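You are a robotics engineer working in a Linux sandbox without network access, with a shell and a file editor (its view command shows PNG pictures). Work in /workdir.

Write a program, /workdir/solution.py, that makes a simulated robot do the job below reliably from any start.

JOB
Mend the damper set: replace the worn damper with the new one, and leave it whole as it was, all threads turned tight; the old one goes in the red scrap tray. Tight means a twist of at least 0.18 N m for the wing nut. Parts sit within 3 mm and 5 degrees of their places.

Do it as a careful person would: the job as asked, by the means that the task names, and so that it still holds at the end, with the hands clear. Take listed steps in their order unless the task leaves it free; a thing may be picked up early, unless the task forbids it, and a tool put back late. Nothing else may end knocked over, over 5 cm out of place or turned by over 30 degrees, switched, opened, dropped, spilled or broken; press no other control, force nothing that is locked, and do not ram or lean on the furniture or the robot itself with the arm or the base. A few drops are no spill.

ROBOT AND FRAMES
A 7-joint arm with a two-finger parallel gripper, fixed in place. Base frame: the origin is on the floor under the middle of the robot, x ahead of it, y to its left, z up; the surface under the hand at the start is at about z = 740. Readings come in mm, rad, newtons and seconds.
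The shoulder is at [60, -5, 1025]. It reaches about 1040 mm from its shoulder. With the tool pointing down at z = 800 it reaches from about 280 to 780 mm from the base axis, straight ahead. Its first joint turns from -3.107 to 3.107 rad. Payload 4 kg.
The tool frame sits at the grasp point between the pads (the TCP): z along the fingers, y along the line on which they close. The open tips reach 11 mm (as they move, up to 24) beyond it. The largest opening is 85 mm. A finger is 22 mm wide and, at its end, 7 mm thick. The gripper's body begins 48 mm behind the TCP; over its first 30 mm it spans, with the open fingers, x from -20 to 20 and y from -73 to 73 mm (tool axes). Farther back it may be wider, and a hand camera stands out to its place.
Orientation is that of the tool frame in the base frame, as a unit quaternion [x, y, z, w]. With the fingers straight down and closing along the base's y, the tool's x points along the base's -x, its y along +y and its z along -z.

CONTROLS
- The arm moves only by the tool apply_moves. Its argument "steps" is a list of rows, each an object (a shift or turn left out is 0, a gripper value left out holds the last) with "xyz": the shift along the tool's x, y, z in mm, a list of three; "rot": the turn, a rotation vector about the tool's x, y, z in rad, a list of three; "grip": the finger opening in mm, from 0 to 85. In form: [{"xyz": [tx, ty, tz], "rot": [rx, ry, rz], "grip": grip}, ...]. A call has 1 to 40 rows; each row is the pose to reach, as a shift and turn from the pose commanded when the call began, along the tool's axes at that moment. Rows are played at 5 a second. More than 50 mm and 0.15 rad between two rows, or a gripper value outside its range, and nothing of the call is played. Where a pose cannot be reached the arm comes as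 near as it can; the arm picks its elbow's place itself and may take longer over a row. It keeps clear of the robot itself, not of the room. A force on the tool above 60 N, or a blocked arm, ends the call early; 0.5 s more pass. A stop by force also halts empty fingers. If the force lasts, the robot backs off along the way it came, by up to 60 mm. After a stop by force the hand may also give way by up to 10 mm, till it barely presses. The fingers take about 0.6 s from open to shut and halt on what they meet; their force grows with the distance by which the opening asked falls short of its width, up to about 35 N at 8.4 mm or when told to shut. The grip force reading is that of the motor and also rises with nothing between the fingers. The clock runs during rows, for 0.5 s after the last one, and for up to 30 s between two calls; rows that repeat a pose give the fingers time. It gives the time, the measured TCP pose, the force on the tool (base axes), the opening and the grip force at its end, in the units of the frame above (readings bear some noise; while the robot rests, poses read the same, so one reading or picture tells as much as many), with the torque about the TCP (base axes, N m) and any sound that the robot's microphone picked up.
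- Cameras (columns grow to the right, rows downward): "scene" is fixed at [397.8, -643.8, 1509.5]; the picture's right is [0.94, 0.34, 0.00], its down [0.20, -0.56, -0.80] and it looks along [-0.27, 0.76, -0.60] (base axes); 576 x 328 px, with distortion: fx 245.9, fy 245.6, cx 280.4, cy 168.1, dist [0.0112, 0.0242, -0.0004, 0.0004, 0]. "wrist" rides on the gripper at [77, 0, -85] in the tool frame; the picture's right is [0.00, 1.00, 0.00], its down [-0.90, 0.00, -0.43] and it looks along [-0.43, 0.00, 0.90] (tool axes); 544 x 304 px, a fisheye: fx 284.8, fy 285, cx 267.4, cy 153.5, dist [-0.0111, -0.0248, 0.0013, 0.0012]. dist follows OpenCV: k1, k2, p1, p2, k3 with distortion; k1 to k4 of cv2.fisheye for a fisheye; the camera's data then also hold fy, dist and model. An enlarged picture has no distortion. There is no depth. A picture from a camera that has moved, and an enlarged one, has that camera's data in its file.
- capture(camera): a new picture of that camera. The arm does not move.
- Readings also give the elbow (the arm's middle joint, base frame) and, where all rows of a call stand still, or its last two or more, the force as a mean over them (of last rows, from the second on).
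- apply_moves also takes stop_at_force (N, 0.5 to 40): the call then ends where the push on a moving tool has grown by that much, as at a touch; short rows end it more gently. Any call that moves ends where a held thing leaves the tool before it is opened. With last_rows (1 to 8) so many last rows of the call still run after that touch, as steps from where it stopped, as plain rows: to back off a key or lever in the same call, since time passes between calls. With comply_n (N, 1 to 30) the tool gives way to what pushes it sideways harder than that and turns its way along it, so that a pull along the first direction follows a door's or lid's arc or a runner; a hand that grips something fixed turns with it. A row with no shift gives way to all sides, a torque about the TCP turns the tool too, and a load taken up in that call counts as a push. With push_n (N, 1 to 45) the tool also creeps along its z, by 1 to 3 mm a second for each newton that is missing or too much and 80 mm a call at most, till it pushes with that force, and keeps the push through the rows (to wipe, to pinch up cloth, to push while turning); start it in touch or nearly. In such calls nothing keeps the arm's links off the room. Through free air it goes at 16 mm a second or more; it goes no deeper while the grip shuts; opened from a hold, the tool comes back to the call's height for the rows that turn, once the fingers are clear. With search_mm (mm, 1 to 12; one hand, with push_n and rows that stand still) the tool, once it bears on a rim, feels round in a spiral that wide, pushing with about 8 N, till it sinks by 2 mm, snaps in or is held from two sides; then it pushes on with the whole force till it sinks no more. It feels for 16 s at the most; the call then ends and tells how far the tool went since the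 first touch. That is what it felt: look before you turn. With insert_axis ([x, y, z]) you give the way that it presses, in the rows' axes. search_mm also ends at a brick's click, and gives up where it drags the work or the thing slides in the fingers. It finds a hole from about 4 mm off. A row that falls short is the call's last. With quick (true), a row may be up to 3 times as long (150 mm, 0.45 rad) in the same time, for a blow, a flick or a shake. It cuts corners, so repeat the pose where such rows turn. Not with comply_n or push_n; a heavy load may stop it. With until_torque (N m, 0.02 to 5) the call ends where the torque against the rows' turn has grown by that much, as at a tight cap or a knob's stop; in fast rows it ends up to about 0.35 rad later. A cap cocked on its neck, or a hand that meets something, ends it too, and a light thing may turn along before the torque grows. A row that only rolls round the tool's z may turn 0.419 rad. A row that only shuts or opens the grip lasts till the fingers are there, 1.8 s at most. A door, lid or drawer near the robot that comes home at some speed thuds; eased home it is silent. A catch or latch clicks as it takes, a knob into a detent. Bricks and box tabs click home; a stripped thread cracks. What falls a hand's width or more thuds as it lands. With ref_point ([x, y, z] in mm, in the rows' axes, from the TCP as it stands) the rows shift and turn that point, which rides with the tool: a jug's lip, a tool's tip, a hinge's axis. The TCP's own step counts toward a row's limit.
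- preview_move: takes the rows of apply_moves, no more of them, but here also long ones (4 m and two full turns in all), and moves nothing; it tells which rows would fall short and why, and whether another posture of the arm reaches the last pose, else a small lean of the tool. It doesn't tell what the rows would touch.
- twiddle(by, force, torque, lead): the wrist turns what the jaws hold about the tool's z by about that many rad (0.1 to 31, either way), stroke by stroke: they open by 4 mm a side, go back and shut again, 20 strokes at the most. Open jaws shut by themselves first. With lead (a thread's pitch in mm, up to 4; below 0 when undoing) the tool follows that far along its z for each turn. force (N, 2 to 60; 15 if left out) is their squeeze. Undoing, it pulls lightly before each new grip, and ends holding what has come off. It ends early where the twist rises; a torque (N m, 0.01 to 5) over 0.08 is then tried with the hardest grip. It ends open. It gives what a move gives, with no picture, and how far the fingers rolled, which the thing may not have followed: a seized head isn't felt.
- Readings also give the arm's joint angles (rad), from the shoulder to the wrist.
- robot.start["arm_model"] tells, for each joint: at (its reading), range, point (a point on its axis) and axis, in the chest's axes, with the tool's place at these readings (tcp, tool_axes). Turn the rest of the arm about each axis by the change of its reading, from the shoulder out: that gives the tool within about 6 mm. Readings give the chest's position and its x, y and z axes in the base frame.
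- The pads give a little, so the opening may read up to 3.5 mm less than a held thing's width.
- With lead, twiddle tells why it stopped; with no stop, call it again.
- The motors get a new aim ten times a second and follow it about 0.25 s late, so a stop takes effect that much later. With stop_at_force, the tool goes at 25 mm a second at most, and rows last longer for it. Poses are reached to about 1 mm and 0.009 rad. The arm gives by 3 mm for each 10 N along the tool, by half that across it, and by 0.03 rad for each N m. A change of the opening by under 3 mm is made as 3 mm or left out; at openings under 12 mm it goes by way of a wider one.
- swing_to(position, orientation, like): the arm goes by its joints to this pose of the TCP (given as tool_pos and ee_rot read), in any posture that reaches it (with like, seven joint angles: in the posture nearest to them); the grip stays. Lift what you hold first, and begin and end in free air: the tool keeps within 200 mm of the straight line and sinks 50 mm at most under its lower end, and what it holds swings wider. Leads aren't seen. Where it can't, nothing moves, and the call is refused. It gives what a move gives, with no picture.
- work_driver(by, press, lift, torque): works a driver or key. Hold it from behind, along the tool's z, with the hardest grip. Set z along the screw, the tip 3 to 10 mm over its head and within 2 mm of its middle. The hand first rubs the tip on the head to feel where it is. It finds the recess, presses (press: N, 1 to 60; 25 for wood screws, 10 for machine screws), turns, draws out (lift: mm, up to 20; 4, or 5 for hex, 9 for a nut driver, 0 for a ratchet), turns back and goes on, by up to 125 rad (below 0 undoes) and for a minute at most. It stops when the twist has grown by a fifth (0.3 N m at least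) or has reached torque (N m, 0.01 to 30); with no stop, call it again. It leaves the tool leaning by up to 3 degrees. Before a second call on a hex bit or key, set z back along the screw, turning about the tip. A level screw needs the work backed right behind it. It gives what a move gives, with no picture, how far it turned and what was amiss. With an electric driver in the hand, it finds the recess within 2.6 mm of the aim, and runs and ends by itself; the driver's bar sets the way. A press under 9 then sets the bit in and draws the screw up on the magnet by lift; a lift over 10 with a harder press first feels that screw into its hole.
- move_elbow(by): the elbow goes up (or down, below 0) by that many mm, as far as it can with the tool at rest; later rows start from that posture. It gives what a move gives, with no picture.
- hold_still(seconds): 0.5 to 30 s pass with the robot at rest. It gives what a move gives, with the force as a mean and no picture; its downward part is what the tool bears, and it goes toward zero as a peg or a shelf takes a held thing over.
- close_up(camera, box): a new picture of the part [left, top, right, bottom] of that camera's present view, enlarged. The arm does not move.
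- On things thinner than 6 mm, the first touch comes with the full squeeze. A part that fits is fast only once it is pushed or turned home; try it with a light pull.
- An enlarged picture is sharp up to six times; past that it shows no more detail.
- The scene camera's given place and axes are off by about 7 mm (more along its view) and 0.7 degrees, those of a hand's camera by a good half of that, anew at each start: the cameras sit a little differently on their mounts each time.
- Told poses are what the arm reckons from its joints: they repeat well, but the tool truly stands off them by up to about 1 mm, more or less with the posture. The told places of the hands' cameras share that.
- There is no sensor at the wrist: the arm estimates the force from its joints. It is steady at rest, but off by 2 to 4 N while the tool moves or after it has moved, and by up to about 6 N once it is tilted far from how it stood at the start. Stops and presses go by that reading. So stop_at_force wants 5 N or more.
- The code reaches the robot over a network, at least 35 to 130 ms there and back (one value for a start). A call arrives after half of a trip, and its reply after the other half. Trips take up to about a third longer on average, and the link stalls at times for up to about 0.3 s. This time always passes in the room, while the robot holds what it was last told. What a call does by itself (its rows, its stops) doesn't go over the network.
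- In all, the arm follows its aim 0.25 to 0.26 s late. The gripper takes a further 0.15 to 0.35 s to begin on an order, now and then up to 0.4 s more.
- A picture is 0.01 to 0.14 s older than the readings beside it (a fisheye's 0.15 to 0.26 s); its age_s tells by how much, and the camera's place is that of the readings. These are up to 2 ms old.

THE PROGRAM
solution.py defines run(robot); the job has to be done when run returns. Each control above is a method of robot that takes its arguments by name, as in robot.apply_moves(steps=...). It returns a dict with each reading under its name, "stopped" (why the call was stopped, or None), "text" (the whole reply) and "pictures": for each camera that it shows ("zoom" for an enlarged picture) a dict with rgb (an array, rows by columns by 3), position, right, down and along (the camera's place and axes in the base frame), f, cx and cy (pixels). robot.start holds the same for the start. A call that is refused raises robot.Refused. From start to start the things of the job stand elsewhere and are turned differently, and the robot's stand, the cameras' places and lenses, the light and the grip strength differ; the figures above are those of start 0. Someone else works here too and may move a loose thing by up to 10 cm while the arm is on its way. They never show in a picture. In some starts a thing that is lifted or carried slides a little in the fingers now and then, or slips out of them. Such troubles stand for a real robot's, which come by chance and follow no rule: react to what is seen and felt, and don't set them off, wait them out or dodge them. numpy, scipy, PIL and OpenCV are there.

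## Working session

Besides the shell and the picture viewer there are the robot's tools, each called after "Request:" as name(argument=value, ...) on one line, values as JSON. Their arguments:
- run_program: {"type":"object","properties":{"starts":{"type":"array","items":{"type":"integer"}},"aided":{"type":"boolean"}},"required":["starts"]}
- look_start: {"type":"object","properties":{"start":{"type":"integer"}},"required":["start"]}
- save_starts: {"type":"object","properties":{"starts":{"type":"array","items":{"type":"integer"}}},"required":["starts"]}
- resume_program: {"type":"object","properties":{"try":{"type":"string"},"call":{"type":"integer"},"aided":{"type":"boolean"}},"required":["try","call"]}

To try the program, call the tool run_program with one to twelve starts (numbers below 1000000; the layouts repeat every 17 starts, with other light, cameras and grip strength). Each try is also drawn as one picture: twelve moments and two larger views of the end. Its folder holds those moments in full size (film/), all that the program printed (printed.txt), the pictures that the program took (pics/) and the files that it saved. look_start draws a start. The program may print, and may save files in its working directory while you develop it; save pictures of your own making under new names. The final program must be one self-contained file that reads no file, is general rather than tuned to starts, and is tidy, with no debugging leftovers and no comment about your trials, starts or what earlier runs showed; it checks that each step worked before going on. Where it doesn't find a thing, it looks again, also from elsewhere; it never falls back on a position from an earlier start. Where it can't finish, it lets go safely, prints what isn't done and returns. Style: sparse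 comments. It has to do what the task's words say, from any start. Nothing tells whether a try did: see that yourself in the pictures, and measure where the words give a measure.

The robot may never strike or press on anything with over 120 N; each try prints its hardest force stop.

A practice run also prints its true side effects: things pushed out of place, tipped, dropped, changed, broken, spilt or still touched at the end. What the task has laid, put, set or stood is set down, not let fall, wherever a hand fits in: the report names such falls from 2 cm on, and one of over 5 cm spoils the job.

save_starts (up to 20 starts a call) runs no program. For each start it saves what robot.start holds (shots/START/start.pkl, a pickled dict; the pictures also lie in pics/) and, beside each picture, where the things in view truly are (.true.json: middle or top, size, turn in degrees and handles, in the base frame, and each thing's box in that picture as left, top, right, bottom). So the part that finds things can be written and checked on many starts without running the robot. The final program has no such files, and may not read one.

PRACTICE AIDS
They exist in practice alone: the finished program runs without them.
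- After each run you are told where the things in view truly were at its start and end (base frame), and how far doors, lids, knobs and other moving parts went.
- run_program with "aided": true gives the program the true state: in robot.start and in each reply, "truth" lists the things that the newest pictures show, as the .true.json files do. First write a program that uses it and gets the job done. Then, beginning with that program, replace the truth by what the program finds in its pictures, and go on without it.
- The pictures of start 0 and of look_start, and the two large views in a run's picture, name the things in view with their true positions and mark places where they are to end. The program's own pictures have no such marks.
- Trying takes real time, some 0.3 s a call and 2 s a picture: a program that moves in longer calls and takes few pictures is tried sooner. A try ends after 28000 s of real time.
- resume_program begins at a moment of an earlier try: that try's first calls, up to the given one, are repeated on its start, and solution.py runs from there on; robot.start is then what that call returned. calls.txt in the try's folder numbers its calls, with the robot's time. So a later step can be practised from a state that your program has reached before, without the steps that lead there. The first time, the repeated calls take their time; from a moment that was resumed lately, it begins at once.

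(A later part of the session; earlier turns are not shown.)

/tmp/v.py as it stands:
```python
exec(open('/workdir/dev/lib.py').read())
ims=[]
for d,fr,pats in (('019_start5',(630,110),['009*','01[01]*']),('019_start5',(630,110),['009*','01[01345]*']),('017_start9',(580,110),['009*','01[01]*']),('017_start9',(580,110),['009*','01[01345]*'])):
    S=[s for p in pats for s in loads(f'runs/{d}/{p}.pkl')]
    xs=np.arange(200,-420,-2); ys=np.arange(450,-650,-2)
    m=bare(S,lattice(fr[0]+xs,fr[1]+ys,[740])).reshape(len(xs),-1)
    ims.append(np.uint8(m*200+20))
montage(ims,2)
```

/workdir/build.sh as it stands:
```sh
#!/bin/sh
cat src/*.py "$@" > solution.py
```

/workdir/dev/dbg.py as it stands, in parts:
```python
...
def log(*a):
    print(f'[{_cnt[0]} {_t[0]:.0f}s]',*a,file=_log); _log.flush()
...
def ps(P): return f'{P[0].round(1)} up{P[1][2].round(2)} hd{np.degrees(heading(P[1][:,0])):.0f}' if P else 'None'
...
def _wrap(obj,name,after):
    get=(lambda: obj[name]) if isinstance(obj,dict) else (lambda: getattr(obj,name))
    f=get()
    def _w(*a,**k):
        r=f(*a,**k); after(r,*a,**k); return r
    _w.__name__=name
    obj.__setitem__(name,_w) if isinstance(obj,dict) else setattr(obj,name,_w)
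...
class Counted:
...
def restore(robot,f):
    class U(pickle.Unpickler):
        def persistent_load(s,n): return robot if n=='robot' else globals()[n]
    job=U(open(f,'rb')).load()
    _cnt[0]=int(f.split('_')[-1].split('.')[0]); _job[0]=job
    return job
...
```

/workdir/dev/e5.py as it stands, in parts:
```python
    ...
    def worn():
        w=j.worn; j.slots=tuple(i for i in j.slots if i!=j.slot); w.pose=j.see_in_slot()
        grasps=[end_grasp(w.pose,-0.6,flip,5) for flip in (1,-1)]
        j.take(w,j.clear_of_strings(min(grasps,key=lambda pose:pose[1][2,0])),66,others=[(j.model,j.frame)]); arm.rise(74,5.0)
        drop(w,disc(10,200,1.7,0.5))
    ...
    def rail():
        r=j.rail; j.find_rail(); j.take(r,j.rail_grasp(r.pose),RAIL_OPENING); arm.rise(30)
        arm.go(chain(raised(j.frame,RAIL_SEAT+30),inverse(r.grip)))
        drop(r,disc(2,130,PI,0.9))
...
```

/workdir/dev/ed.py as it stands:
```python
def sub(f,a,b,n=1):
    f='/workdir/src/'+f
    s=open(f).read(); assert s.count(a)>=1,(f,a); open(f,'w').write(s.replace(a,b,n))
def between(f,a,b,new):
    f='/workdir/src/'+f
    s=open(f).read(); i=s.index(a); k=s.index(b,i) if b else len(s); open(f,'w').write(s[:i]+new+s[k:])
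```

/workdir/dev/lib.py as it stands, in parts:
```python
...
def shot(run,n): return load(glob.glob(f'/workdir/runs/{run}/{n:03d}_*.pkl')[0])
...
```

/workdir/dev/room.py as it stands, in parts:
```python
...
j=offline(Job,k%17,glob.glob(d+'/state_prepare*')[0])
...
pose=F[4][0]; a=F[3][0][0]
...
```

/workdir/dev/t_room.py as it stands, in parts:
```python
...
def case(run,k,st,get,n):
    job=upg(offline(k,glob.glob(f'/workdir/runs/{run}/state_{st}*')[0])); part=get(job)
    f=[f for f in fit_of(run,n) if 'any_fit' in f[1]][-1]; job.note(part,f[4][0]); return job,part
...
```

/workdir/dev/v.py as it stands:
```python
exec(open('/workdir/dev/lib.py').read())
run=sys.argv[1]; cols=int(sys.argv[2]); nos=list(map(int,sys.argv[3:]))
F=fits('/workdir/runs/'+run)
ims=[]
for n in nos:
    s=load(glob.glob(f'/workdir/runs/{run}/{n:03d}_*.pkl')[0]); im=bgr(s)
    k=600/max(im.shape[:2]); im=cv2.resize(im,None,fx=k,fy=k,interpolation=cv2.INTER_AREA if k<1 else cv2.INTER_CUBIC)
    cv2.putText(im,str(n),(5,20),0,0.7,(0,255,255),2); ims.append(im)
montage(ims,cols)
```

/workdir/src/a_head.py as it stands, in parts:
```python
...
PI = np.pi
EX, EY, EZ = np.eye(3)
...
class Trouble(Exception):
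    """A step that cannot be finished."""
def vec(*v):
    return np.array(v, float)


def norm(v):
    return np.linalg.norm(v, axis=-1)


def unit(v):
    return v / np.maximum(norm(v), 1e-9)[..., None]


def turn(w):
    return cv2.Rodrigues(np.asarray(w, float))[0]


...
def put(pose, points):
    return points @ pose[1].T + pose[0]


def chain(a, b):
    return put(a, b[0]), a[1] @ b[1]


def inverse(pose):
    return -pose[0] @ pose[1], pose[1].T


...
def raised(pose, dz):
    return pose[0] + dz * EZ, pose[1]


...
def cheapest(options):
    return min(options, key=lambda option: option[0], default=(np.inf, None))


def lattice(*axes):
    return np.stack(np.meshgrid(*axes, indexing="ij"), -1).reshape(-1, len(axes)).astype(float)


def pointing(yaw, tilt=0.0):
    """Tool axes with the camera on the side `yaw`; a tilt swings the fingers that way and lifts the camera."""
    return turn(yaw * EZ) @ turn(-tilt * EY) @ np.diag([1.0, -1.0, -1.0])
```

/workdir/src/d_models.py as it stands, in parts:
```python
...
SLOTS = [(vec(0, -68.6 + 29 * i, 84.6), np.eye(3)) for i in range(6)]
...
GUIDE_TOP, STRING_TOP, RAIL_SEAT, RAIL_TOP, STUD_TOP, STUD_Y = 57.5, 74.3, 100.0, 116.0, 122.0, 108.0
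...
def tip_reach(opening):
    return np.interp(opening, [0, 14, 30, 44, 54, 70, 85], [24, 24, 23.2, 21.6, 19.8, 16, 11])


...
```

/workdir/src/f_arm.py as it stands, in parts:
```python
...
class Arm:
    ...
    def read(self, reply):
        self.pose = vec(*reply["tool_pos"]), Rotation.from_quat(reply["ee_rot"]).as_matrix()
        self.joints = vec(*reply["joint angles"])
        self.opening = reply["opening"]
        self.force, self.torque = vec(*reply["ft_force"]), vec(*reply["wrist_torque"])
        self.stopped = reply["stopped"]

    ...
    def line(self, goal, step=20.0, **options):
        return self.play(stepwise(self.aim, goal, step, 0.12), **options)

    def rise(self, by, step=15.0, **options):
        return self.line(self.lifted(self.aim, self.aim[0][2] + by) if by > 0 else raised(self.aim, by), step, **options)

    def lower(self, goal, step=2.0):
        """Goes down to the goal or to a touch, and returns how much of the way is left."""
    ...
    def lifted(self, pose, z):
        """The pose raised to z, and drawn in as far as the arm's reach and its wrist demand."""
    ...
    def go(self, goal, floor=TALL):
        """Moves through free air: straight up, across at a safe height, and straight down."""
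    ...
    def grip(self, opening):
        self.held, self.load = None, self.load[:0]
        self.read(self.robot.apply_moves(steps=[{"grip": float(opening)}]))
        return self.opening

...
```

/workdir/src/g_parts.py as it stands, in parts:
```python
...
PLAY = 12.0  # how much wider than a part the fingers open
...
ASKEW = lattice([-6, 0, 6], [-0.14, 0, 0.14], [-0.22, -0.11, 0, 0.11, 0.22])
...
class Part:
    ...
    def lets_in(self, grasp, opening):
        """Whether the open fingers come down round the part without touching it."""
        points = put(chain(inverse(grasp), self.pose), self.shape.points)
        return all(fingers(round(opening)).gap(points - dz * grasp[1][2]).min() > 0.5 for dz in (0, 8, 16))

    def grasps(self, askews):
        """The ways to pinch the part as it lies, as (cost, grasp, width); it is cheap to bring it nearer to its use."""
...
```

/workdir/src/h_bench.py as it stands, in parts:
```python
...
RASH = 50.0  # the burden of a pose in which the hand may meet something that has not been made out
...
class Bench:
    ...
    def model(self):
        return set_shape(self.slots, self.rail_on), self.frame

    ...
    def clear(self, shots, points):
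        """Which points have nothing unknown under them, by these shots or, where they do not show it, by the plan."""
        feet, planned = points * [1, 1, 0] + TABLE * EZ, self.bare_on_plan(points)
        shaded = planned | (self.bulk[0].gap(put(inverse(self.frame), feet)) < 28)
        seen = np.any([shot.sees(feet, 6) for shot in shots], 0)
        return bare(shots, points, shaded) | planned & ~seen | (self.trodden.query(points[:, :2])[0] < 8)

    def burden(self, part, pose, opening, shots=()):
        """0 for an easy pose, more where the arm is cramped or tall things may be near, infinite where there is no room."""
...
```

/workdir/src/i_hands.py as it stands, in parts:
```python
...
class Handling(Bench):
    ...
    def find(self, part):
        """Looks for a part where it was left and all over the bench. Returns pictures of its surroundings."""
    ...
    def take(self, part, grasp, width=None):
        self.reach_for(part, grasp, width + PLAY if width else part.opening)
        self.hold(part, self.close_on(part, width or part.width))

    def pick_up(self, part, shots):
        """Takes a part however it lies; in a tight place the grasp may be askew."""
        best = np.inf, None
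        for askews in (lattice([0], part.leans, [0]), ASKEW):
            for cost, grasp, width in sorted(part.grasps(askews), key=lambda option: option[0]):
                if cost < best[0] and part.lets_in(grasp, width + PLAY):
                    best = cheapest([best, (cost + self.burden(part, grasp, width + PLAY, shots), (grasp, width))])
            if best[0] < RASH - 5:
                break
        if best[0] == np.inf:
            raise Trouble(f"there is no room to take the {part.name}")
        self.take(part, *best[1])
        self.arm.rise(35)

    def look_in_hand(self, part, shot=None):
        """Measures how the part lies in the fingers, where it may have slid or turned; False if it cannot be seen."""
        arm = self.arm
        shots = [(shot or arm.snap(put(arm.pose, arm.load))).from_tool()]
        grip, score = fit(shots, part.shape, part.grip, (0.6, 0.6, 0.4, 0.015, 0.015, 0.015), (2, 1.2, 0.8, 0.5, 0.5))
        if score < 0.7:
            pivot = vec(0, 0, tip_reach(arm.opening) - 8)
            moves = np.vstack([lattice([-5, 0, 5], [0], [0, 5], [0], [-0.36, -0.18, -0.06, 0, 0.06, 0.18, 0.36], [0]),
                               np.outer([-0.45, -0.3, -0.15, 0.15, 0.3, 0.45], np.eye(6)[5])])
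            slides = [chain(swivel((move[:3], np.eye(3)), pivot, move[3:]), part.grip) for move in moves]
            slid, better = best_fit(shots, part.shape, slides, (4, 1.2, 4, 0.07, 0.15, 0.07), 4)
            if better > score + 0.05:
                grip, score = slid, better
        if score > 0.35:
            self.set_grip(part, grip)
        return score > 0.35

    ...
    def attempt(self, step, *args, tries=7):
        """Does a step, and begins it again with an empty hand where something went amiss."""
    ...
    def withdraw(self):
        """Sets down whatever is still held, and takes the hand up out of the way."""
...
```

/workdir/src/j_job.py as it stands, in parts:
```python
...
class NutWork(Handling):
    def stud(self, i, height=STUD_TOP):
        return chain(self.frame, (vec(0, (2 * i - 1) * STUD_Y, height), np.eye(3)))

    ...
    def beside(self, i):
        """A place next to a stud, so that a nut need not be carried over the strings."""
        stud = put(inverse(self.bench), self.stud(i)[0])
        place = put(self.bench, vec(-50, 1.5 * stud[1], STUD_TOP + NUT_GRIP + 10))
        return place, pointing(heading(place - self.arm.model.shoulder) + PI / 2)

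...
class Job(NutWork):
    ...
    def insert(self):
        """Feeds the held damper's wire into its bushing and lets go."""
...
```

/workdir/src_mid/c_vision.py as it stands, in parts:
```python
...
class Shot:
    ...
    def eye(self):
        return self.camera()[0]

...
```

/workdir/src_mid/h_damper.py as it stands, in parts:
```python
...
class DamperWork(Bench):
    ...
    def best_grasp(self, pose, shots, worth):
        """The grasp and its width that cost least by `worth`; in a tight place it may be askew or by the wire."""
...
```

```bash
cd /workdir; python - <<'EOF'
import sys; sys.path.insert(0,'dev')
from ed import *
between('i_hands.py','    def pick_up(self','    def look_in_hand','''    def best_grasp(self, part, grasps, shots, shift=0.0):
        best = np.inf, None
        for cost, (p, R), width in sorted(grasps, key=lambda option: option[0]):
            if cost < best[0] and part.lets_in((p, R), width + PLAY):
                cost += self.burden(part, (p + shift, R), width + PLAY, shots)
                best = cheapest([best, (cost, ((p, R), width))])
        return best

    def drag(self, part, grasps, shots):
        """Draws a part out of a tight place with the shut fingers pressed lightly on it; False if there is no way."""
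        arm, body = self.arm, put(part.pose, part.shape.body)
        top = body[np.argmax(body[:, 2] - 0.5 * norm(body - body.mean(0)))]
        across, angles = unit(np.cross(top - arm.model.shoulder, EZ)), np.arange(12) * PI / 6
        axes = [turn(lean * across) @ pointing(yaw) for lean, yaw in lattice([0, 0.2, -0.2, 0.4], angles)]
        presses = [(top + 2 * EZ - tip_reach(0) * R[:, 2], R) for R in axes]
        presses = [(self.burden(part, press, 0, shots) + 5 * (1 + press[1][2, 2]), press) for press in presses]
        options = []
        for length, angle in lattice([16, 32], angles):
            shift = length * turn(angle * EZ)[:, 0]
            cost, press = cheapest((cost + self.burden(part, (p + shift, R), 0, shots), (p, R)) for cost, (p, R) in presses)
            if cost < RASH:
                options.append((cost + self.best_grasp(part, grasps[::5], shots, shift)[0], (press, shift)))
        cost, way = cheapest(options)
        if cost > RASH:
            return False
        (press, shift), part.astray = way, True
        arm.grip(0)
        arm.go(arm.lifted(press, press[0][2] + 20))
        arm.line(raised(press, 8))
        arm.lower(raised(press, -10), 1.5)
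        arm.rise(-1.5)
        arm.line((arm.aim[0] + 1.3 * shift, arm.aim[1]), 3.0, stop_at_force=12)
        arm.rise(30)
        return True

    def pick_up(self, part, shots):
        """Takes a part however it lies; in a tight place the grasp may be askew, or the part is drawn out first."""
        for drags in range(4):
            plain = list(part.grasps(lattice([0], part.leans, [0])))
            cost, way = self.best_grasp(part, plain, shots)
            if cost > RASH - 5:
                cost, way = cheapest([(cost, way), self.best_grasp(part, part.grasps(ASKEW), shots)])
            if cost < RASH - 5 or drags == 3 or not self.drag(part, plain, shots):
                break
            shots = self.find(part)
        if not way:
            raise Trouble(f"there is no room to take the {part.name}")
        self.take(part, *way)
        self.arm.rise(35)

''')
sub('a_head.py','''    return min(options, key=lambda option: option[0], default=(np.inf, None))''','''    """The (cost, choice) that costs least; the choice is None where all are out of the question."""
    return min([(np.inf, None), *options], key=lambda option: option[0])''')
EOF
cat >> dev/dbg.py <<'EOF'

_wrap(Handling,'drag',lambda r,b,part,*a:log('DRAG',part.name,r,ps(b.arm.pose)))
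def upgrade(job):
    job.parts=(*job.nuts,job.rail,job.new,job.worn)
    for p in job.parts:
        if not hasattr(p,'first'): p.first=next((q for s,q in job.marks if s is p.shape),None)
    if hasattr(job,'marks'):
        job.rail.first=raised(job.frame,RAIL_SEAT) if not job.rail_on else None
        job.worn.first=chain(job.frame,SLOTS[job.slot]) if job.worn.pose else None
        for i,n in enumerate(job.nuts): n.first=n.pose and job.stud(i,RAIL_TOP)
    return job
def rejoin(robot,f,cnt):
    job=upgrade(restore(Counted(robot),f)); st=dict(robot.start); st.setdefault('stopped',None)
    job.arm.read(st); job.arm.aim=job.arm.pose; _cnt[0]=cnt; return job
EOF
grep -n 'cheapest' src/*.py | cut -c1-140
grep -B3 -A8 'DROP nut_off0' runs/037_start35/log.txt | cut -c1-200;  grep 'found wing nut\|TRUE  wing' runs/037_start35/log.txt | head -8 | cut -c1-120; grep 'DROP' runs/037_start3[67]/log.txt | cut -c1-150;  sed -n '356,362p' runs/037_start35/calls.txt; tail -2 runs/037_start3[567]/calls.txt
```

```text
src/a_head.py:92:def cheapest(options):
src/i_hands.py:100:                best = cheapest([best, (cost, ((p, R), width))])
src/i_hands.py:114:            cost, press = cheapest((cost + self.burden(part, (p + shift, R), 0, shots), (p, R)) for cost, (p, R) in press
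src/i_hands.py:117:        cost, way = cheapest(options)
src/i_hands.py:136:                cost, way = cheapest([(cost, way), self.best_grasp(part, part.grasps(ASKEW), shots)])
src/i_hands.py:173:            cost, pose = cheapest(options)
[264 413s] shut p [ 152.4 -579.8  888.3] err [0.5  0.3  0.17] [-0.35  0.09 -0.05] F [ 0.6 -2.4 -1.3] T [ 0.3   0.14 -0.05] g 12.9 q [-0.89  1.07  1.3   1.23 -1.02  1.51 -0.96] 
[266 418s] spin 3.14 3.14 p [ 151.8 -580.1  888.1] err [-0.1   0.   -0.53] [-0.25  0.21 -0.28] F [-2.5 -0.9  0.2] T [0.14 0.22 0.15] g 12.9 q [-1.83  1.   -1.01  1.17  0.82  1.37  1.06] 
[267 419s] hold unscrew<nut_off<attempt wing nut 12.9 tool z [-0. -0. -1.]
[272 425s] DROP nut_off0 wing nut [  -0. -108.  154.] 0.0 play<line<go<nut_off<attempt<run
[272 425s] TROUBLE check_hold<f<play<line a part slipped out of the fingers
[272 425s] TROUBLE attempt<run<run a part slipped out of the fingers
[273 426s] let go wing nut [ 152.9 -579.6  887.9] up[-0. -0.  1.] hd9
[284 441s]   fit best:see_nut<nut_off<attempt NUT [40, 41] 0.91 [ 152.  -580.1  862. ] up[ 0. -0.  1.] hd166
[287 447s] spot wing nut [ -10. -430.  740.] [-150. -270.    0.]
[291 454s]   fit reach_for<reach_nut<nut_off NUT [43] 0.94 [ 151.8 -580.1  862. ] up[ 0. -0.  1.] hd166 d [-0.2 -0.1  0. ] [ 0.1  0.  -0.2]
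[293 457s] lower reach_for<reach_nut<nut_off left 0.0 p [ 151.8 -579.9  888.1] err [-0.01  0.24  0.08] [ 0.36  0.07 -0.18] F [ 1.4 -1.2  0.8] T [0.28 0.24 0.15] g 43.9 q [-1.18  0.82  0.48  1.2  -0.37
[296 460s] shut p [ 151.5 -580.2  888.7] err [-0.31 -0.06  0.68] [ 0.47  0.06 -0.06] F [0.  0.5 0.7] T [ 0.31  0.05 -0.07] g 13.9 q [-1.18  0.82  0.48  1.19 -0.37  1.22 -1.73] 
[358 555s] found wing nut [ 111.1 -494.7  746.9] up[0.49 0.82 0.29] hd26
[358 555s]   TRUE  wing nut [368.0, -580.0, 865.0] -180.0 0
[358 555s]   TRUE  wing nut [114.0, -503.0, 749.0] 26.0 73
[383 600s] found wing nut [ 111.3 -494.7  746.8] up[0.49 0.82 0.29] hd26
[383 600s]   TRUE  wing nut [368.0, -580.0, 865.0] -180.0 0
[383 600s]   TRUE  wing nut [114.0, -503.0, 749.0] 26.0 73
[411 642s] found wing nut [ 111.5 -494.8  747.3] up[0.5  0.82 0.29] hd26
[411 642s]   TRUE  wing nut [368.0, -580.0, 865.0] -180.0 0
runs/037_start36/log.txt:[0 0s] DROPS ['nut_on0', 'nut_on1', 'new_in']
runs/037_start36/log.txt:[530 831s] DROP new_in new damper [-84.  17. 196.] 0.0 play<go<insert<new_in<attempt<run
runs/037_start36/log.txt:[805 1242s] DROP nut_on0 wing nut [ -50. -162.  137.] 0.0 play<line<go<nut_on<attempt<run
runs/037_start36/log.txt:[1193 1844s] DROP nut_on1 wing nut [-50. 163. 152.] 0.0 play<go<nut_on<attempt<run<run
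runs/037_start37/log.txt:[0 0s] DROPS ['new_in', 'nut_on0', 'rail_off']
runs/037_start37/log.txt:[648 1038s] DROP new_in new damper [-15.   4. 201.] 0.0 play<go<insert<new_in<attempt<run
356 554.0 s apply_moves
357 555.0 s hold_still
358 555.1 s close_up
359 568.3 s apply_moves
360 569.3 s hold_still
361 569.4 s capture
362 571.3 s apply_movestail: option used in invalid context -- 2
```

```bash
cd /workdir; cat > dev/e10.py <<'EOF'


def run(robot):
    t=robot.start['t']; D='/workdir/runs/'
    import glob
    g=lambda p:glob.glob(D+p+'*')[0]
    if t<700:
        job=rejoin(robot,g('037_start35/state_ready_damper'),358); n=job.nuts[0]
        n.first=job.stud(0,RAIL_TOP); n.pose=job.stud(0,RAIL_TOP); n.astray=True; n.near=put(inverse(job.bench), job.beside(0)[0]) * EY - 190 * EX
        job.attempt(job.park,n,tries=3)
    elif t<1500:
        job=rejoin(robot,g('037_start37/state_worn_out'),702); job.new.astray=True; job.new.pose=chain(job.frame,(vec(-15,4,200),np.eye(3)))
        job.attempt(job.new_in,tries=3)
    else:
        job=rejoin(robot,g('037_start36/state_nut_on0'),1253); n=job.nuts[1]; n.astray=True; n.pose=(job.beside(1)[0],np.eye(3))
        job.attempt(job.park,n,tries=3)
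    job.withdraw()
EOF
./build.sh dev/dbg.py dev/e10.py
```

```text
(no output)
```

Request:
resume_program(try="037_start35", call=358, aided=true)

```text
start 35: the program crashed; ended at 744 s after 114 calls; force stops 0; side effects: dm stand is still touched; picture: runs/038_start35/film.png
truly, at the start (base frame, mm): damper middle [331.0, -580.0, 802.0], turned 180.0 degrees; damper middle [302.0, -580.0, 802.0], turned 180.0 degrees; damper middle [273.0, -580.0, 802.0], turned 180.0 degrees; new damper middle [81.0, -598.0, 751.0], turned -81.0 degrees; damper middle [215.0, -580.0, 802.0], turned 180.0 degrees; damper middle [186.0, -580.0, 802.0], turned 180.0 degrees; damper rail middle [260.0, -580.0, 848.0], turned -180.0 degrees; wing nut middle [368.0, -580.0, 865.0], turned -180.0 degrees; wing nut middle [152.0, -580.0, 865.0], turned -180.0 degrees; worn damper middle [244.0, -580.0, 802.0], turned 180.0 degrees; red scrap tray top [500.0, -514.0, 744.0], turned 23.0 degrees
truly, at the end (base frame, mm): damper middle [331.0, -580.0, 802.0], turned 180.0 degrees; damper middle [302.0, -580.0, 802.0], turned 180.0 degrees; damper middle [273.0, -580.0, 802.0], turned 180.0 degrees; new damper middle [428.0, -260.0, 751.0], turned 52.0 degrees; damper middle [215.0, -580.0, 802.0], turned 180.0 degrees; damper middle [186.0, -580.0, 802.0], turned 180.0 degrees; damper rail middle [260.0, -580.0, 848.0], turned 180.0 degrees; wing nut middle [368.0, -580.0, 865.0], turned -180.0 degrees; wing nut middle [114.0, -503.0, 749.0], turned 26.0 degrees; worn damper middle [244.0, -580.0, 802.0], turned 180.0 degrees; red scrap tray top [500.0, -514.0, 744.0], turned 23.0 degrees; damper stand middle [54.0, -506.0, 766.0], turned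 159.0 degrees; key slip middle [-49.0, -590.0, 757.0], turned -90.0 degrees; bass key block middle [-107.0, -562.0, 784.0], turned -180.0 degrees; sharp key middle [-168.0, -666.0, 759.0], turned -180.0 degrees; natural key middle [-211.0, -640.0, 755.0], turned -180.0 degrees
Traceback (most recent call last):
  File "solution.py", line 2103, in run
    job.attempt(job.park,n,tries=3)
    ~~~~~~~~~~~^^^^^^^^^^^^^^^^^^^^
  File "solution.py", line 2073, in _attempt
    log('STEP',step.__name__,[getattr(x,'name',x) for x in a]); r=_att(self,step,*a,**k)
                                                                  ~~~~^^^^^^^^^^^^^^^^^^
  File "solution.py", line 1648, in attempt
    raise last
<run_path>.Trouble: the fingers do not get round the wing nut
```

Request:
resume_program(try="037_start37", call=702, aided=true)

```text
start 37: the program crashed; ended at 2645 s after 806 calls; force stops 0; side effects: none; picture: runs/039_start37/film.png
truly, at the start (base frame, mm): damper middle [680.0, 232.0, 802.0], turned -90.0 degrees; damper middle [680.0, 203.0, 802.0], turned -90.0 degrees; damper middle [680.0, 174.0, 802.0], turned -90.0 degrees; new damper middle [565.0, -73.0, 751.0], turned -44.0 degrees; damper middle [680.0, 116.0, 802.0], turned -90.0 degrees; damper middle [680.0, 87.0, 802.0], turned -90.0 degrees; damper rail middle [680.0, 160.0, 848.0], turned -90.0 degrees; wing nut middle [680.0, 268.0, 865.0], turned -90.0 degrees; wing nut middle [680.0, 52.0, 865.0], turned -90.0 degrees; worn damper middle [680.0, 145.0, 802.0], turned -90.0 degrees; red scrap tray top [662.0, 395.0, 744.0], turned 85.0 degrees
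truly, at the end (base frame, mm): damper middle [680.0, 232.0, 802.0], turned -90.0 degrees; damper middle [680.0, 203.0, 802.0], turned -90.0 degrees; damper middle [680.0, 173.0, 802.0], turned -90.0 degrees; new damper middle [651.0, 148.0, 808.0], turned -105.0 degrees; damper middle [680.0, 116.0, 802.0], turned -90.0 degrees; damper middle [680.0, 87.0, 802.0], turned -90.0 degrees; damper rail middle [501.0, 189.0, 748.0], turned -90.0 degrees; wing nut middle [500.0, 369.0, 749.0], turned 112.0 degrees; wing nut middle [500.0, 10.0, 749.0], turned -113.0 degrees; worn damper middle [666.0, 390.0, 755.0], turned -26.0 degrees; red scrap tray top [662.0, 395.0, 744.0], turned 85.0 degrees; damper stand middle [702.0, -45.0, 766.0], turned -116.0 degrees; scrap tray middle [662.0, 395.0, 752.0], turned -95.0 degrees; leaflet middle [928.0, 232.0, 873.0], turned -97.0 degrees; key slip middle [690.0, -149.0, 757.0], turned 0.0 degrees; bass key block middle [662.0, -207.0, 784.0], turned -90.0 degrees
Traceback (most recent call last):
  File "solution.py", line 2106, in run
    job.attempt(job.new_in,tries=3)
    ~~~~~~~~~~~^^^^^^^^^^^^^^^^^^^^
  File "solution.py", line 2073, in _attempt
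    log('STEP',step.__name__,[getattr(x,'name',x) for x in a]); r=_att(self,step,*a,**k)
                                                                  ~~~~^^^^^^^^^^^^^^^^^^
  File "solution.py", line 1648, in attempt
    raise last
<run_path>.Trouble: there is no room to take the new damper
```

Request:
resume_program(try="037_start36", call=1253, aided=true)

```text
start 36: the program crashed; ended at 2105 s after 82 calls; force stops 0; side effects: none; picture: runs/040_start36/film.png
truly, at the start (base frame, mm): damper middle [680.0, 231.0, 802.0], turned -90.0 degrees; damper middle [680.0, 202.0, 802.0], turned -90.0 degrees; damper middle [680.0, 173.0, 802.0], turned -90.0 degrees; new damper middle [700.0, -39.0, 751.0], turned -100.0 degrees; damper middle [680.0, 115.0, 802.0], turned -90.0 degrees; damper middle [680.0, 86.0, 802.0], turned -90.0 degrees; damper rail middle [680.0, 160.0, 848.0], turned -90.0 degrees; wing nut middle [680.0, 268.0, 865.0], turned -90.0 degrees; wing nut middle [680.0, 52.0, 865.0], turned -90.0 degrees; worn damper middle [680.0, 144.0, 802.0], turned -90.0 degrees; red scrap tray top [621.0, 398.0, 744.0], turned 83.0 degrees
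truly, at the end (base frame, mm): damper middle [680.0, 231.0, 802.0], turned -90.0 degrees; damper middle [680.0, 202.0, 802.0], turned -90.0 degrees; damper middle [680.0, 173.0, 802.0], turned -90.0 degrees; new damper middle [680.0, 144.0, 802.0], turned -90.0 degrees; damper middle [680.0, 116.0, 802.0], turned -90.0 degrees; damper middle [680.0, 86.0, 802.0], turned -90.0 degrees; damper rail middle [679.0, 160.0, 848.0], turned -90.0 degrees; wing nut middle [653.0, 356.0, 750.0], turned 62.0 degrees; wing nut middle [680.0, 52.0, 865.0], turned 40.0 degrees; worn damper middle [628.0, 398.0, 755.0], turned -38.0 degrees; red scrap tray top [622.0, 396.0, 744.0], turned 83.0 degrees; scrap tray middle [622.0, 396.0, 752.0], turned -97.0 degrees
Traceback (most recent call last):
  File "solution.py", line 2109, in run
    job.attempt(job.park,n,tries=3)
    ~~~~~~~~~~~^^^^^^^^^^^^^^^^^^^^
  File "solution.py", line 2073, in _attempt
    log('STEP',step.__name__,[getattr(x,'name',x) for x in a]); r=_att(self,step,*a,**k)
                                                                  ~~~~^^^^^^^^^^^^^^^^^^
  File "solution.py", line 1648, in attempt
    raise last
<run_path>.Trouble: there is no room to take the wing nut
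```

```bash
cd /workdir; for r in 038_start35 039_start37 040_start36; do echo == $r; grep 'DRAG\|TROUB\|found\|lower\|STOP\|LOCATED' runs/$r/log.txt | grep -v 'TROUBLE attempt' | cut -c1-200 | head -16; done; grep any_fit runs/038_start35/log.txt | head -1 | cut -c1-100
```

```text
== 038_start35
[408 632s] LOCATED wing nut [ 111.3 -494.7  747. ] up[-0.49 -0.82  0.29] hd-154
[408 632s] found wing nut [ 111.3 -494.7  747. ] up[-0.49 -0.82  0.29] hd-154
[411 646s] DRAG wing nut False [ -16.9 -447.3  963. ] up[ 0.22 -0.03 -0.98] hd-91
[419 660s] STOP play<line<lower stopped in row 3: the force on the tool changed by as much as was asked; the commanded pose now lies on the row's line, as far along as the tool got
[421 662s] STOP play<line<lower stopped in row 2: the force on the tool changed by as much as was asked; the commanded pose now lies on the row's line, as far along as the tool got
[423 664s] lower reach_for<take<pick_up left 22.0 p [ 110.4 -510.1  795.4] err [0.2 0.6 0. ] [-0.03 -0.01  0.1 ] F [-1.5  0.3  2.5] T [-0.02 -0.05  0.14] g 43.9 q [-1.94  0.81 -0.3   1.72 -0.42  0.64 
[423 664s] TROUBLE reach_for<take<pick_up<lay_ready the fingers do not get round the wing nut
[434 681s] found wing nut [ 111.3 -494.7  746.8] up[-0.49 -0.82  0.29] hd-154
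[437 687s] DRAG wing nut False [ -17.7 -447.4  963.3] up[ 0.22 -0.03 -0.98] hd-91
[446 701s] STOP play<line<lower stopped in row 3: the force on the tool changed by as much as was asked; the commanded pose now lies on the row's line, as far along as the tool got
[448 703s] lower reach_for<take<pick_up left 29.7 p [ 108.2 -503.   802.6] err [ 0.4 -0.2 -0.2] [0.14 0.03 0.04] F [0.3 1.3 2.8] T [-0.1   0.29  0.28] g 43.2 q [-2.26  0.92 -0.42  2.07 -1.61  0.55  2.
[448 703s] TROUBLE reach_for<take<pick_up<lay_ready the fingers do not get round the wing nut
[460 722s] found wing nut [ 111.4 -494.7  747.2] up[-0.49 -0.82  0.3 ] hd-154
[463 728s] DRAG wing nut False [ -17.9 -447.   962.6] up[ 0.22 -0.04 -0.97] hd-91
[470 742s] STOP play<line<lower stopped in row 3: the force on the tool changed by as much as was asked; the commanded pose now lies on the row's line, as far along as the tool got
[472 744s] lower reach_for<take<pick_up left 21.9 p [ 110.6 -513.   797.8] err [ 0.   0.2 -0.1] [ 0.08  0.11 -0.08] F [-0.9 -0.5  4.7] T [-0.12  0.31  0.25] g 43.2 q [-1.65  0.88  0.23  1.53 -0.81  1.
== 039_start37
[753 1202s] LOCATED new damper [641.7 164.6 823.9] up[ 0.54 -0.43  0.73] hd2
[753 1202s] found new damper [641.7 164.6 823.9] up[ 0.54 -0.43  0.73] hd2
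[761 1251s] STOP play<line<lower stopped in row 12: the force on the tool changed by as much as was asked; the commanded pose now lies on the row's line, as far along as the tool got
[763 1253s] lower drag<pick_up<lay_ready left 8.0 p [649.1 165.2 865.1] err [-0.7  0.3 -0.1] [0. 0. 0.] F [0.9 1.2 2. ] T [ 0.    0.15 -0.14] g 0.0 q [ 0.24  0.88 -0.07  1.09  0.05  1.18 -0.3 ] 
[766 1259s] DRAG new damper True [612.7 185.4 893.3] up[-0.01 -0.   -1.  ] hd0
[815 1331s] LOCATED new damper [641.9 164.8 823.2] up[ 0.51 -0.46  0.72] hd3
[815 1331s] found new damper [641.9 164.8 823.2] up[ 0.51 -0.46  0.72] hd3
[820 1368s] STOP play<line<lower stopped in row 12: the force on the tool changed by as much as was asked; the commanded pose now lies on the row's line, as far along as the tool got
[822 1369s] lower drag<pick_up<lay_ready left 9.1 p [649.  167.2 865.3] err [-0.3  0.2  0. ] [-0.   -0.11  0.11] F [-0.6  0.5  2.9] T [-0.04  0.04  0.  ] g 0.0 q [ 0.29  0.87  0.04  1.1  -0.04  1.17 -
[825 1375s] DRAG new damper True [612.3 187.9 893.7] up[ 0.   -0.01 -1.  ] hd-0
[874 1450s] LOCATED new damper [642.  164.8 823. ] up[ 0.51 -0.47  0.72] hd3
[874 1450s] found new damper [642.  164.8 823. ] up[ 0.51 -0.47  0.72] hd3
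[879 1487s] STOP play<line<lower stopped in row 10: the force on the tool changed by as much as was asked; the commanded pose now lies on the row's line, as far along as the tool got
[881 1489s] lower drag<pick_up<lay_ready left 9.3 p [649.6 167.3 865.2] err [ 0.   0.  -0.1] [0. 0. 0.] F [0.2 0.7 2.1] T [-0.07  0.16 -0.12] g 0.0 q [ 0.3   0.87  0.06  1.09 -0.06  1.18 -0.23] 
[884 1494s] DRAG new damper True [613.5 187.8 893.9] up[ 0.   -0.01 -1.  ] hd0
[933 1567s] LOCATED new damper [641.9 164.8 823. ] up[ 0.51 -0.47  0.72] hd3
== 040_start36
[1301 2019s] LOCATED wing nut [645.1 358.8 755.8] up[-0.    0.86 -0.52] hd63
[1301 2019s] found wing nut [645.1 358.8 755.8] up[-0.    0.86 -0.52] hd63
[1305 2038s] DRAG wing nut False [470.6 307.9 961. ] up[ 0.41  0.   -0.91] hd0
[1305 2038s] TROUBLE pick_up<lay_ready<fetch<park there is no room to take the wing nut
[1316 2064s] found wing nut [645.3 358.8 755.7] up[-0.    0.86 -0.52] hd63
[1321 2073s] DRAG wing nut False [471.6 308.1 961.1] up[ 0.4   0.01 -0.92] hd1
[1321 2073s] TROUBLE pick_up<lay_ready<fetch<park there is no room to take the wing nut
[1331 2097s] found wing nut [645.4 358.8 755.8] up[-0.    0.86 -0.52] hd63
[1335 2105s] DRAG wing nut False [470.9 307.6 961.8] up[ 0.41  0.   -0.91] hd0
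[1335 2105s] TROUBLE pick_up<lay_ready<fetch<park there is no room to take the wing nut
[408 632s]   fit best:any_fit<locate<find NUT [11, 12, 13] 0.63 [ 111.3 -494.7  747. ] up[-0.49 -0.8
```

```bash
cd /workdir; python dev/v.py 038_start35 3 11 12 13; cp pics/a.png pics/b.png; ls runs/039_start37/film | tail -3
```

```text
09_1739s.png
10_2389s.png
11_2645s.png
```

View /workdir/pics/b.png

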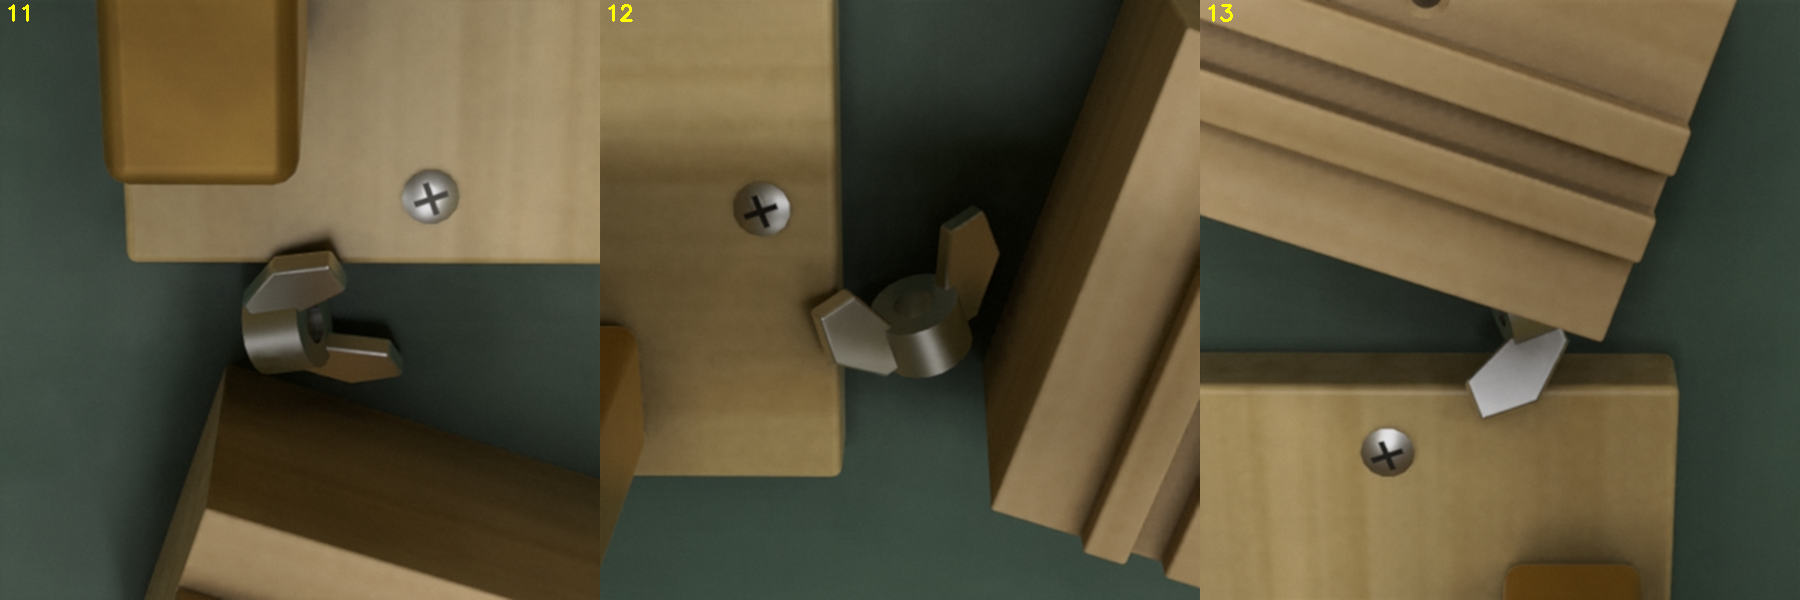

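```bash
cd /workdir; python - <<'EOF'
import sys; sys.path.insert(0,'dev')
from ed import *
between('i_hands.py','    def drag(self','    def look_in_hand','''    def best_shove(self, part, grasps, shots):
        """The way for the shut fingers that pushes a part to where it can be taken, as (cost, (start, end))."""
        points, options = put(part.pose, part.shape.points), []
        across = unit(np.cross(part.pose[0] - self.arm.model.shoulder, EZ))
        for angle, length in lattice(np.arange(12) * PI / 6, [20, 45]):
            way = turn(angle * EZ)[:, 0]
            ease = self.best_grasp(part, grasps[::5], shots, length * way)[0]
            for depth, yaw, lean in lattice([5, 9, 13], np.arange(4) * PI / 2, [0, 0.2, -0.2, 0.4]) if ease < RASH else ():
                height, R = points[:, 2].max() - depth, turn(lean * across) @ pointing(angle + yaw)
                top = points[points[:, 2] > height - 2]
                tip = vec(*top.mean(0)[:2], height) + (((top - top.mean(0)) @ way).min() - 15) * way
                start, end = ((tip + ahead * way - tip_reach(0) * R[:, 2], R) for ahead in (0, length + 8))
                burden = max(self.burden(part, pose, 0, shots) for pose in (start, end))
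                options.append((ease + burden + abs(lean) + 20 / depth, (start, end)))
        return cheapest(options)

    def shove(self, part, start, end):
        arm, part.astray = self.arm, True
        arm.grip(0)
        arm.go(arm.lifted(start, start[0][2] + 25))
        arm.line(raised(start, 15))
        if arm.lower(start, 3.0) > 3 or not arm.line(end, 3.0, stop_at_force=9):
            self.barred.append(start)
        arm.rise(30)

    def pick_up(self, part, shots):
        """Takes a part however it lies. In a tight place the grasp may be askew, or the part is first pushed clear."""
        for shoves in range(4):
            plain = list(part.grasps(lattice([0], part.leans, [0])))
            cost, way = self.best_grasp(part, plain, shots)
            if cost > RASH - 5:
                cost, way = cheapest([(cost, way), self.best_grasp(part, part.grasps(ASKEW), shots)])
            misses = sum(norm(p - part.pose[0]) < 50 for p, _ in self.barred)
            push = self.best_shove(part, plain, shots) if cost > RASH - 5 and shoves < 3 else (np.inf, None)
            if push[0] >= cost + 10 * misses:
                break
            self.shove(part, *push[1])
            shots = self.find(part)
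        if not way:
            raise Trouble(f"there is no room to take the {part.name}")
        self.take(part, *way)
        self.arm.rise(35)

''')
EOF
sed -i "s/^_wrap(Handling,'drag'.*/_wrap(Handling,'best_shove',lambda r,b,part,*a:log('SHOVE',part.name,r[0],r[1] and (ps(r[1][0]),r[1][1][0]-r[1][0][0])))/" dev/dbg.py
cat > dev/t_shove.py <<'EOF'
exec(open('/workdir/dev/t_room.py').read().split("if __name__")[0])
for a in (('037_start36',2,'nut_on0',lambda j:j.nuts[1],187),('037_start37',3,'worn_out',lambda j:j.new,106),('037_start35',1,'ready_damper',lambda j:j.nuts[0],int(sys.argv[1]))):
    job,part=case(*a); n=a[-1]
    shots=[shot(a[0],k) for k in (n,n+1,n+2,*range(n-10,n-2))]
    t=time.time(); plain=list(part.grasps(lattice([0],part.leans,[0]))); print(a[0],len(plain),job.best_grasp(part,plain,shots)[0],time.time()-t)
    c,w=job.best_shove(part,plain,shots); print(c,w and (w[0][0],w[0][1][:,2],w[1][0]-w[0][0]),part.pose[0],time.time()-t)
EOF
grep any_fit runs/037_start35/log.txt | head -1 | cut -c1-100; python dev/t_shove.py $(grep any_fit runs/037_start35/log.txt | head -1 | sed 's/.*NUT \[\([0-9]*\),.*/\1/')
```

```text
[358 555s]   fit best:any_fit<locate<find NUT [56, 57, 58] 0.65 [ 111.1 -494.7  746.9] up[0.49 0.82 
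037_start36 224 inf 0.3187413215637207
inf None [645.26 358.62 755.7 ] 1.66721773147583
037_start37 364 inf 0.36173439025878906
3.561715445104892 (array([680.14, 152.31, 862.77]), array([ 0.,  0., -1.]), array([-45.9,  26.5,   0. ])) [641.75 164.51 824.2 ] 2.7724392414093018
037_start35 8 inf 0.0551910400390625
inf None [ 111.13 -494.66  746.89] 0.316469669342041
```

```bash
cd /workdir; python - <<'EOF'
import sys; sys.path.insert(0,'dev')
from ed import *
between('i_hands.py','    def best_shove(self','    def shove(self','''    def best_shove(self, part, shots):
        """The way for the shut fingers that pushes a part toward more room, as (cost, (start, end))."""
        points, middle, options = put(part.pose, part.shape.points), put(part.pose, part.shape.middle), []
        across, angles = unit(np.cross(middle - self.arm.model.shoulder, EZ)), np.arange(12) * PI / 6
        axes = [(lean, turn(lean * across) @ pointing(yaw)) for lean, yaw in lattice([0, 0.25, -0.25], angles)]

        def tool(tip, R, opening=0):
            return tip - tip_reach(opening) * R[:, 2], R

        for angle, length in lattice(angles, [20, 45]):
            way = turn(angle * EZ)[:, 0]
            cramp = np.mean([min(self.burden(part, tool(middle + length * way, R, part.opening), part.opening, shots), 20)
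                             for _, R in axes])
            for depth in (5, 9, 13) if cramp < 19 else ():
                top = points[points[:, 2] > points[:, 2].max() - depth]
                tip = vec(*top.mean(0)[:2], top[:, 2].min()) + (((top - top.mean(0)) @ way).min() - 15) * way
                for lean, R in axes:
                    ends = tool(tip, R), tool(tip + (length + 8) * way, R)
                    options.append((cramp + max(self.burden(part, end, 0, shots) for end in ends) + abs(lean) + 20 / depth, ends))
        return cheapest(options)

''')
sub('i_hands.py','self.best_shove(part, plain, shots)','self.best_shove(part, shots)')
sub('i_hands.py','''            plain = list(part.grasps(lattice([0], part.leans, [0])))
            cost, way = self.best_grasp(part, plain, shots)
''','''            cost, way = self.best_grasp(part, part.grasps(lattice([0], part.leans, [0])), shots)
''')
sub('i_hands.py','''    def best_grasp(self, part, grasps, shots, shift=0.0):
        best = np.inf, None
        for cost, (p, R), width in sorted(grasps, key=lambda option: option[0]):
            if cost < best[0] and part.lets_in((p, R), width + PLAY):
                cost += self.burden(part, (p + shift, R), width + PLAY, shots)
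                best = cheapest([best, (cost, ((p, R), width))])
        return best
''','''    def best_grasp(self, part, askews, shots):
        best = np.inf, None
        for cost, grasp, width in sorted(part.grasps(askews), key=lambda option: option[0]):
            if cost < best[0] and part.lets_in(grasp, width + PLAY):
                best = cheapest([best, (cost + self.burden(part, grasp, width + PLAY, shots), (grasp, width))])
        return best
''')
sub('i_hands.py','part.grasps(lattice([0], part.leans, [0])), shots)','lattice([0], part.leans, [0]), shots)')
sub('i_hands.py','self.best_grasp(part, part.grasps(ASKEW), shots)','self.best_grasp(part, ASKEW, shots)')
EOF
sed -i 's/t=time.time(); plain=.*/t=time.time()/; s/best_shove(part,plain,shots)/best_shove(part,shots)/' dev/t_shove.py; python dev/t_shove.py 56
```

```text
21.36111111111111 (array([669.01, 353.96, 776.01]), array([ 0.21,  0.13, -0.97]), array([-53.,   0.,   0.])) [645.26 358.62 755.7 ] 2.4455244541168213
10.776989256516401 (array([679.43, 166.58, 862.88]), array([ 0.,  0., -1.]), array([-53.,   0.,   0.])) [641.75 164.51 824.2 ] 5.122302532196045
24.349653257664176 (array([ 123.99, -516.79,  779.26]), array([ 0.03, -0.25, -0.97]), array([ 0., 28.,  0.])) [ 111.13 -494.66  746.89] 3.040780544281006
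```

```bash
cd /workdir; sed -i 's/job.attempt(job.park,n,tries=3)/with suppress(Trouble): job.attempt(job.park,n,tries=2)/; s/job.attempt(job.new_in,tries=3)/with suppress(Trouble): job.attempt(job.new_in,tries=2)/' dev/e10.py; ./build.sh dev/dbg.py dev/e10.py
```

```text
(no output)
```

Request:
resume_program(try="037_start35", call=358, aided=true)

```text
start 35: the program ran to its end; ended at 695 s after 84 calls; force stops 0; side effects: none; picture: runs/041_start35/film.png
truly, at the start (base frame, mm): damper middle [331.0, -580.0, 802.0], turned 180.0 degrees; damper middle [302.0, -580.0, 802.0], turned 180.0 degrees; damper middle [273.0, -580.0, 802.0], turned 180.0 degrees; new damper middle [81.0, -598.0, 751.0], turned -81.0 degrees; damper middle [215.0, -580.0, 802.0], turned 180.0 degrees; damper middle [186.0, -580.0, 802.0], turned 180.0 degrees; damper rail middle [260.0, -580.0, 848.0], turned -180.0 degrees; wing nut middle [368.0, -580.0, 865.0], turned -180.0 degrees; wing nut middle [152.0, -580.0, 865.0], turned -180.0 degrees; worn damper middle [244.0, -580.0, 802.0], turned 180.0 degrees; red scrap tray top [500.0, -514.0, 744.0], turned 23.0 degrees
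truly, at the end (base frame, mm): damper middle [331.0, -580.0, 802.0], turned 180.0 degrees; damper middle [302.0, -580.0, 802.0], turned 180.0 degrees; damper middle [273.0, -580.0, 802.0], turned 180.0 degrees; new damper middle [428.0, -260.0, 751.0], turned 52.0 degrees; damper middle [215.0, -580.0, 802.0], turned 180.0 degrees; damper middle [186.0, -580.0, 802.0], turned 180.0 degrees; damper rail middle [260.0, -580.0, 848.0], turned 180.0 degrees; wing nut middle [368.0, -580.0, 865.0], turned -180.0 degrees; wing nut middle [114.0, -503.0, 749.0], turned 26.0 degrees; worn damper middle [244.0, -580.0, 802.0], turned 180.0 degrees; red scrap tray top [500.0, -514.0, 744.0], turned 23.0 degrees; damper stand middle [53.0, -507.0, 766.0], turned 159.0 degrees; key slip middle [-49.0, -590.0, 757.0], turned -90.0 degrees; bass key block middle [-107.0, -562.0, 784.0], turned -180.0 degrees; name board middle [-110.0, -765.0, 770.0], turned -90.0 degrees; sharp key middle [-168.0, -666.0, 759.0], turned -180.0 degrees
```

Request:
resume_program(try="037_start37", call=702, aided=true)

```text
start 37: the program ran to its end; ended at 1492 s after 192 calls; force stops 0; side effects: none; picture: runs/042_start37/film.png
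truly, at the start (base frame, mm): damper middle [680.0, 232.0, 802.0], turned -90.0 degrees; damper middle [680.0, 203.0, 802.0], turned -90.0 degrees; damper middle [680.0, 174.0, 802.0], turned -90.0 degrees; new damper middle [565.0, -73.0, 751.0], turned -44.0 degrees; damper middle [680.0, 116.0, 802.0], turned -90.0 degrees; damper middle [680.0, 87.0, 802.0], turned -90.0 degrees; damper rail middle [680.0, 160.0, 848.0], turned -90.0 degrees; wing nut middle [680.0, 268.0, 865.0], turned -90.0 degrees; wing nut middle [680.0, 52.0, 865.0], turned -90.0 degrees; worn damper middle [680.0, 145.0, 802.0], turned -90.0 degrees; red scrap tray top [662.0, 395.0, 744.0], turned 85.0 degrees
truly, at the end (base frame, mm): damper middle [680.0, 232.0, 802.0], turned -90.0 degrees; damper middle [680.0, 203.0, 802.0], turned -90.0 degrees; damper middle [680.0, 173.0, 802.0], turned -90.0 degrees; new damper middle [680.0, 145.0, 802.0], turned -90.0 degrees; damper middle [680.0, 116.0, 802.0], turned -90.0 degrees; damper middle [680.0, 87.0, 802.0], turned -90.0 degrees; damper rail middle [501.0, 189.0, 748.0], turned -90.0 degrees; wing nut middle [500.0, 369.0, 749.0], turned 112.0 degrees; wing nut middle [500.0, 10.0, 749.0], turned -113.0 degrees; worn damper middle [666.0, 390.0, 755.0], turned -26.0 degrees; red scrap tray top [662.0, 395.0, 744.0], turned 85.0 degrees; damper stand middle [702.0, -45.0, 766.0], turned -116.0 degrees; leaflet middle [928.0, 232.0, 873.0], turned -97.0 degrees; scrap tray middle [662.0, 395.0, 752.0], turned -95.0 degrees; key slip middle [690.0, -149.0, 757.0], turned 0.0 degrees; bass key block middle [662.0, -207.0, 784.0], turned -90.0 degrees
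```

Request:
resume_program(try="037_start36", call=1253, aided=true)

```text
start 36: the program ran to its end; ended at 2171 s after 125 calls; force stops 0; side effects: none; picture: runs/043_start36/film.png
truly, at the start (base frame, mm): damper middle [680.0, 231.0, 802.0], turned -90.0 degrees; damper middle [680.0, 202.0, 802.0], turned -90.0 degrees; damper middle [680.0, 173.0, 802.0], turned -90.0 degrees; new damper middle [700.0, -39.0, 751.0], turned -100.0 degrees; damper middle [680.0, 115.0, 802.0], turned -90.0 degrees; damper middle [680.0, 86.0, 802.0], turned -90.0 degrees; damper rail middle [680.0, 160.0, 848.0], turned -90.0 degrees; wing nut middle [680.0, 268.0, 865.0], turned -90.0 degrees; wing nut middle [680.0, 52.0, 865.0], turned -90.0 degrees; worn damper middle [680.0, 144.0, 802.0], turned -90.0 degrees; red scrap tray top [621.0, 398.0, 744.0], turned 83.0 degrees
truly, at the end (base frame, mm): damper middle [680.0, 231.0, 802.0], turned -90.0 degrees; damper middle [680.0, 202.0, 802.0], turned -90.0 degrees; damper middle [680.0, 173.0, 802.0], turned -90.0 degrees; new damper middle [680.0, 144.0, 802.0], turned -90.0 degrees; damper middle [680.0, 116.0, 802.0], turned -90.0 degrees; damper middle [680.0, 86.0, 802.0], turned -90.0 degrees; damper rail middle [679.0, 160.0, 848.0], turned -90.0 degrees; wing nut middle [610.0, 360.0, 751.0], turned 89.0 degrees; wing nut middle [680.0, 52.0, 865.0], turned 40.0 degrees; worn damper middle [628.0, 398.0, 755.0], turned -39.0 degrees; red scrap tray top [621.0, 396.0, 744.0], turned 83.0 degrees; scrap tray middle [621.0, 396.0, 752.0], turned -97.0 degrees
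```

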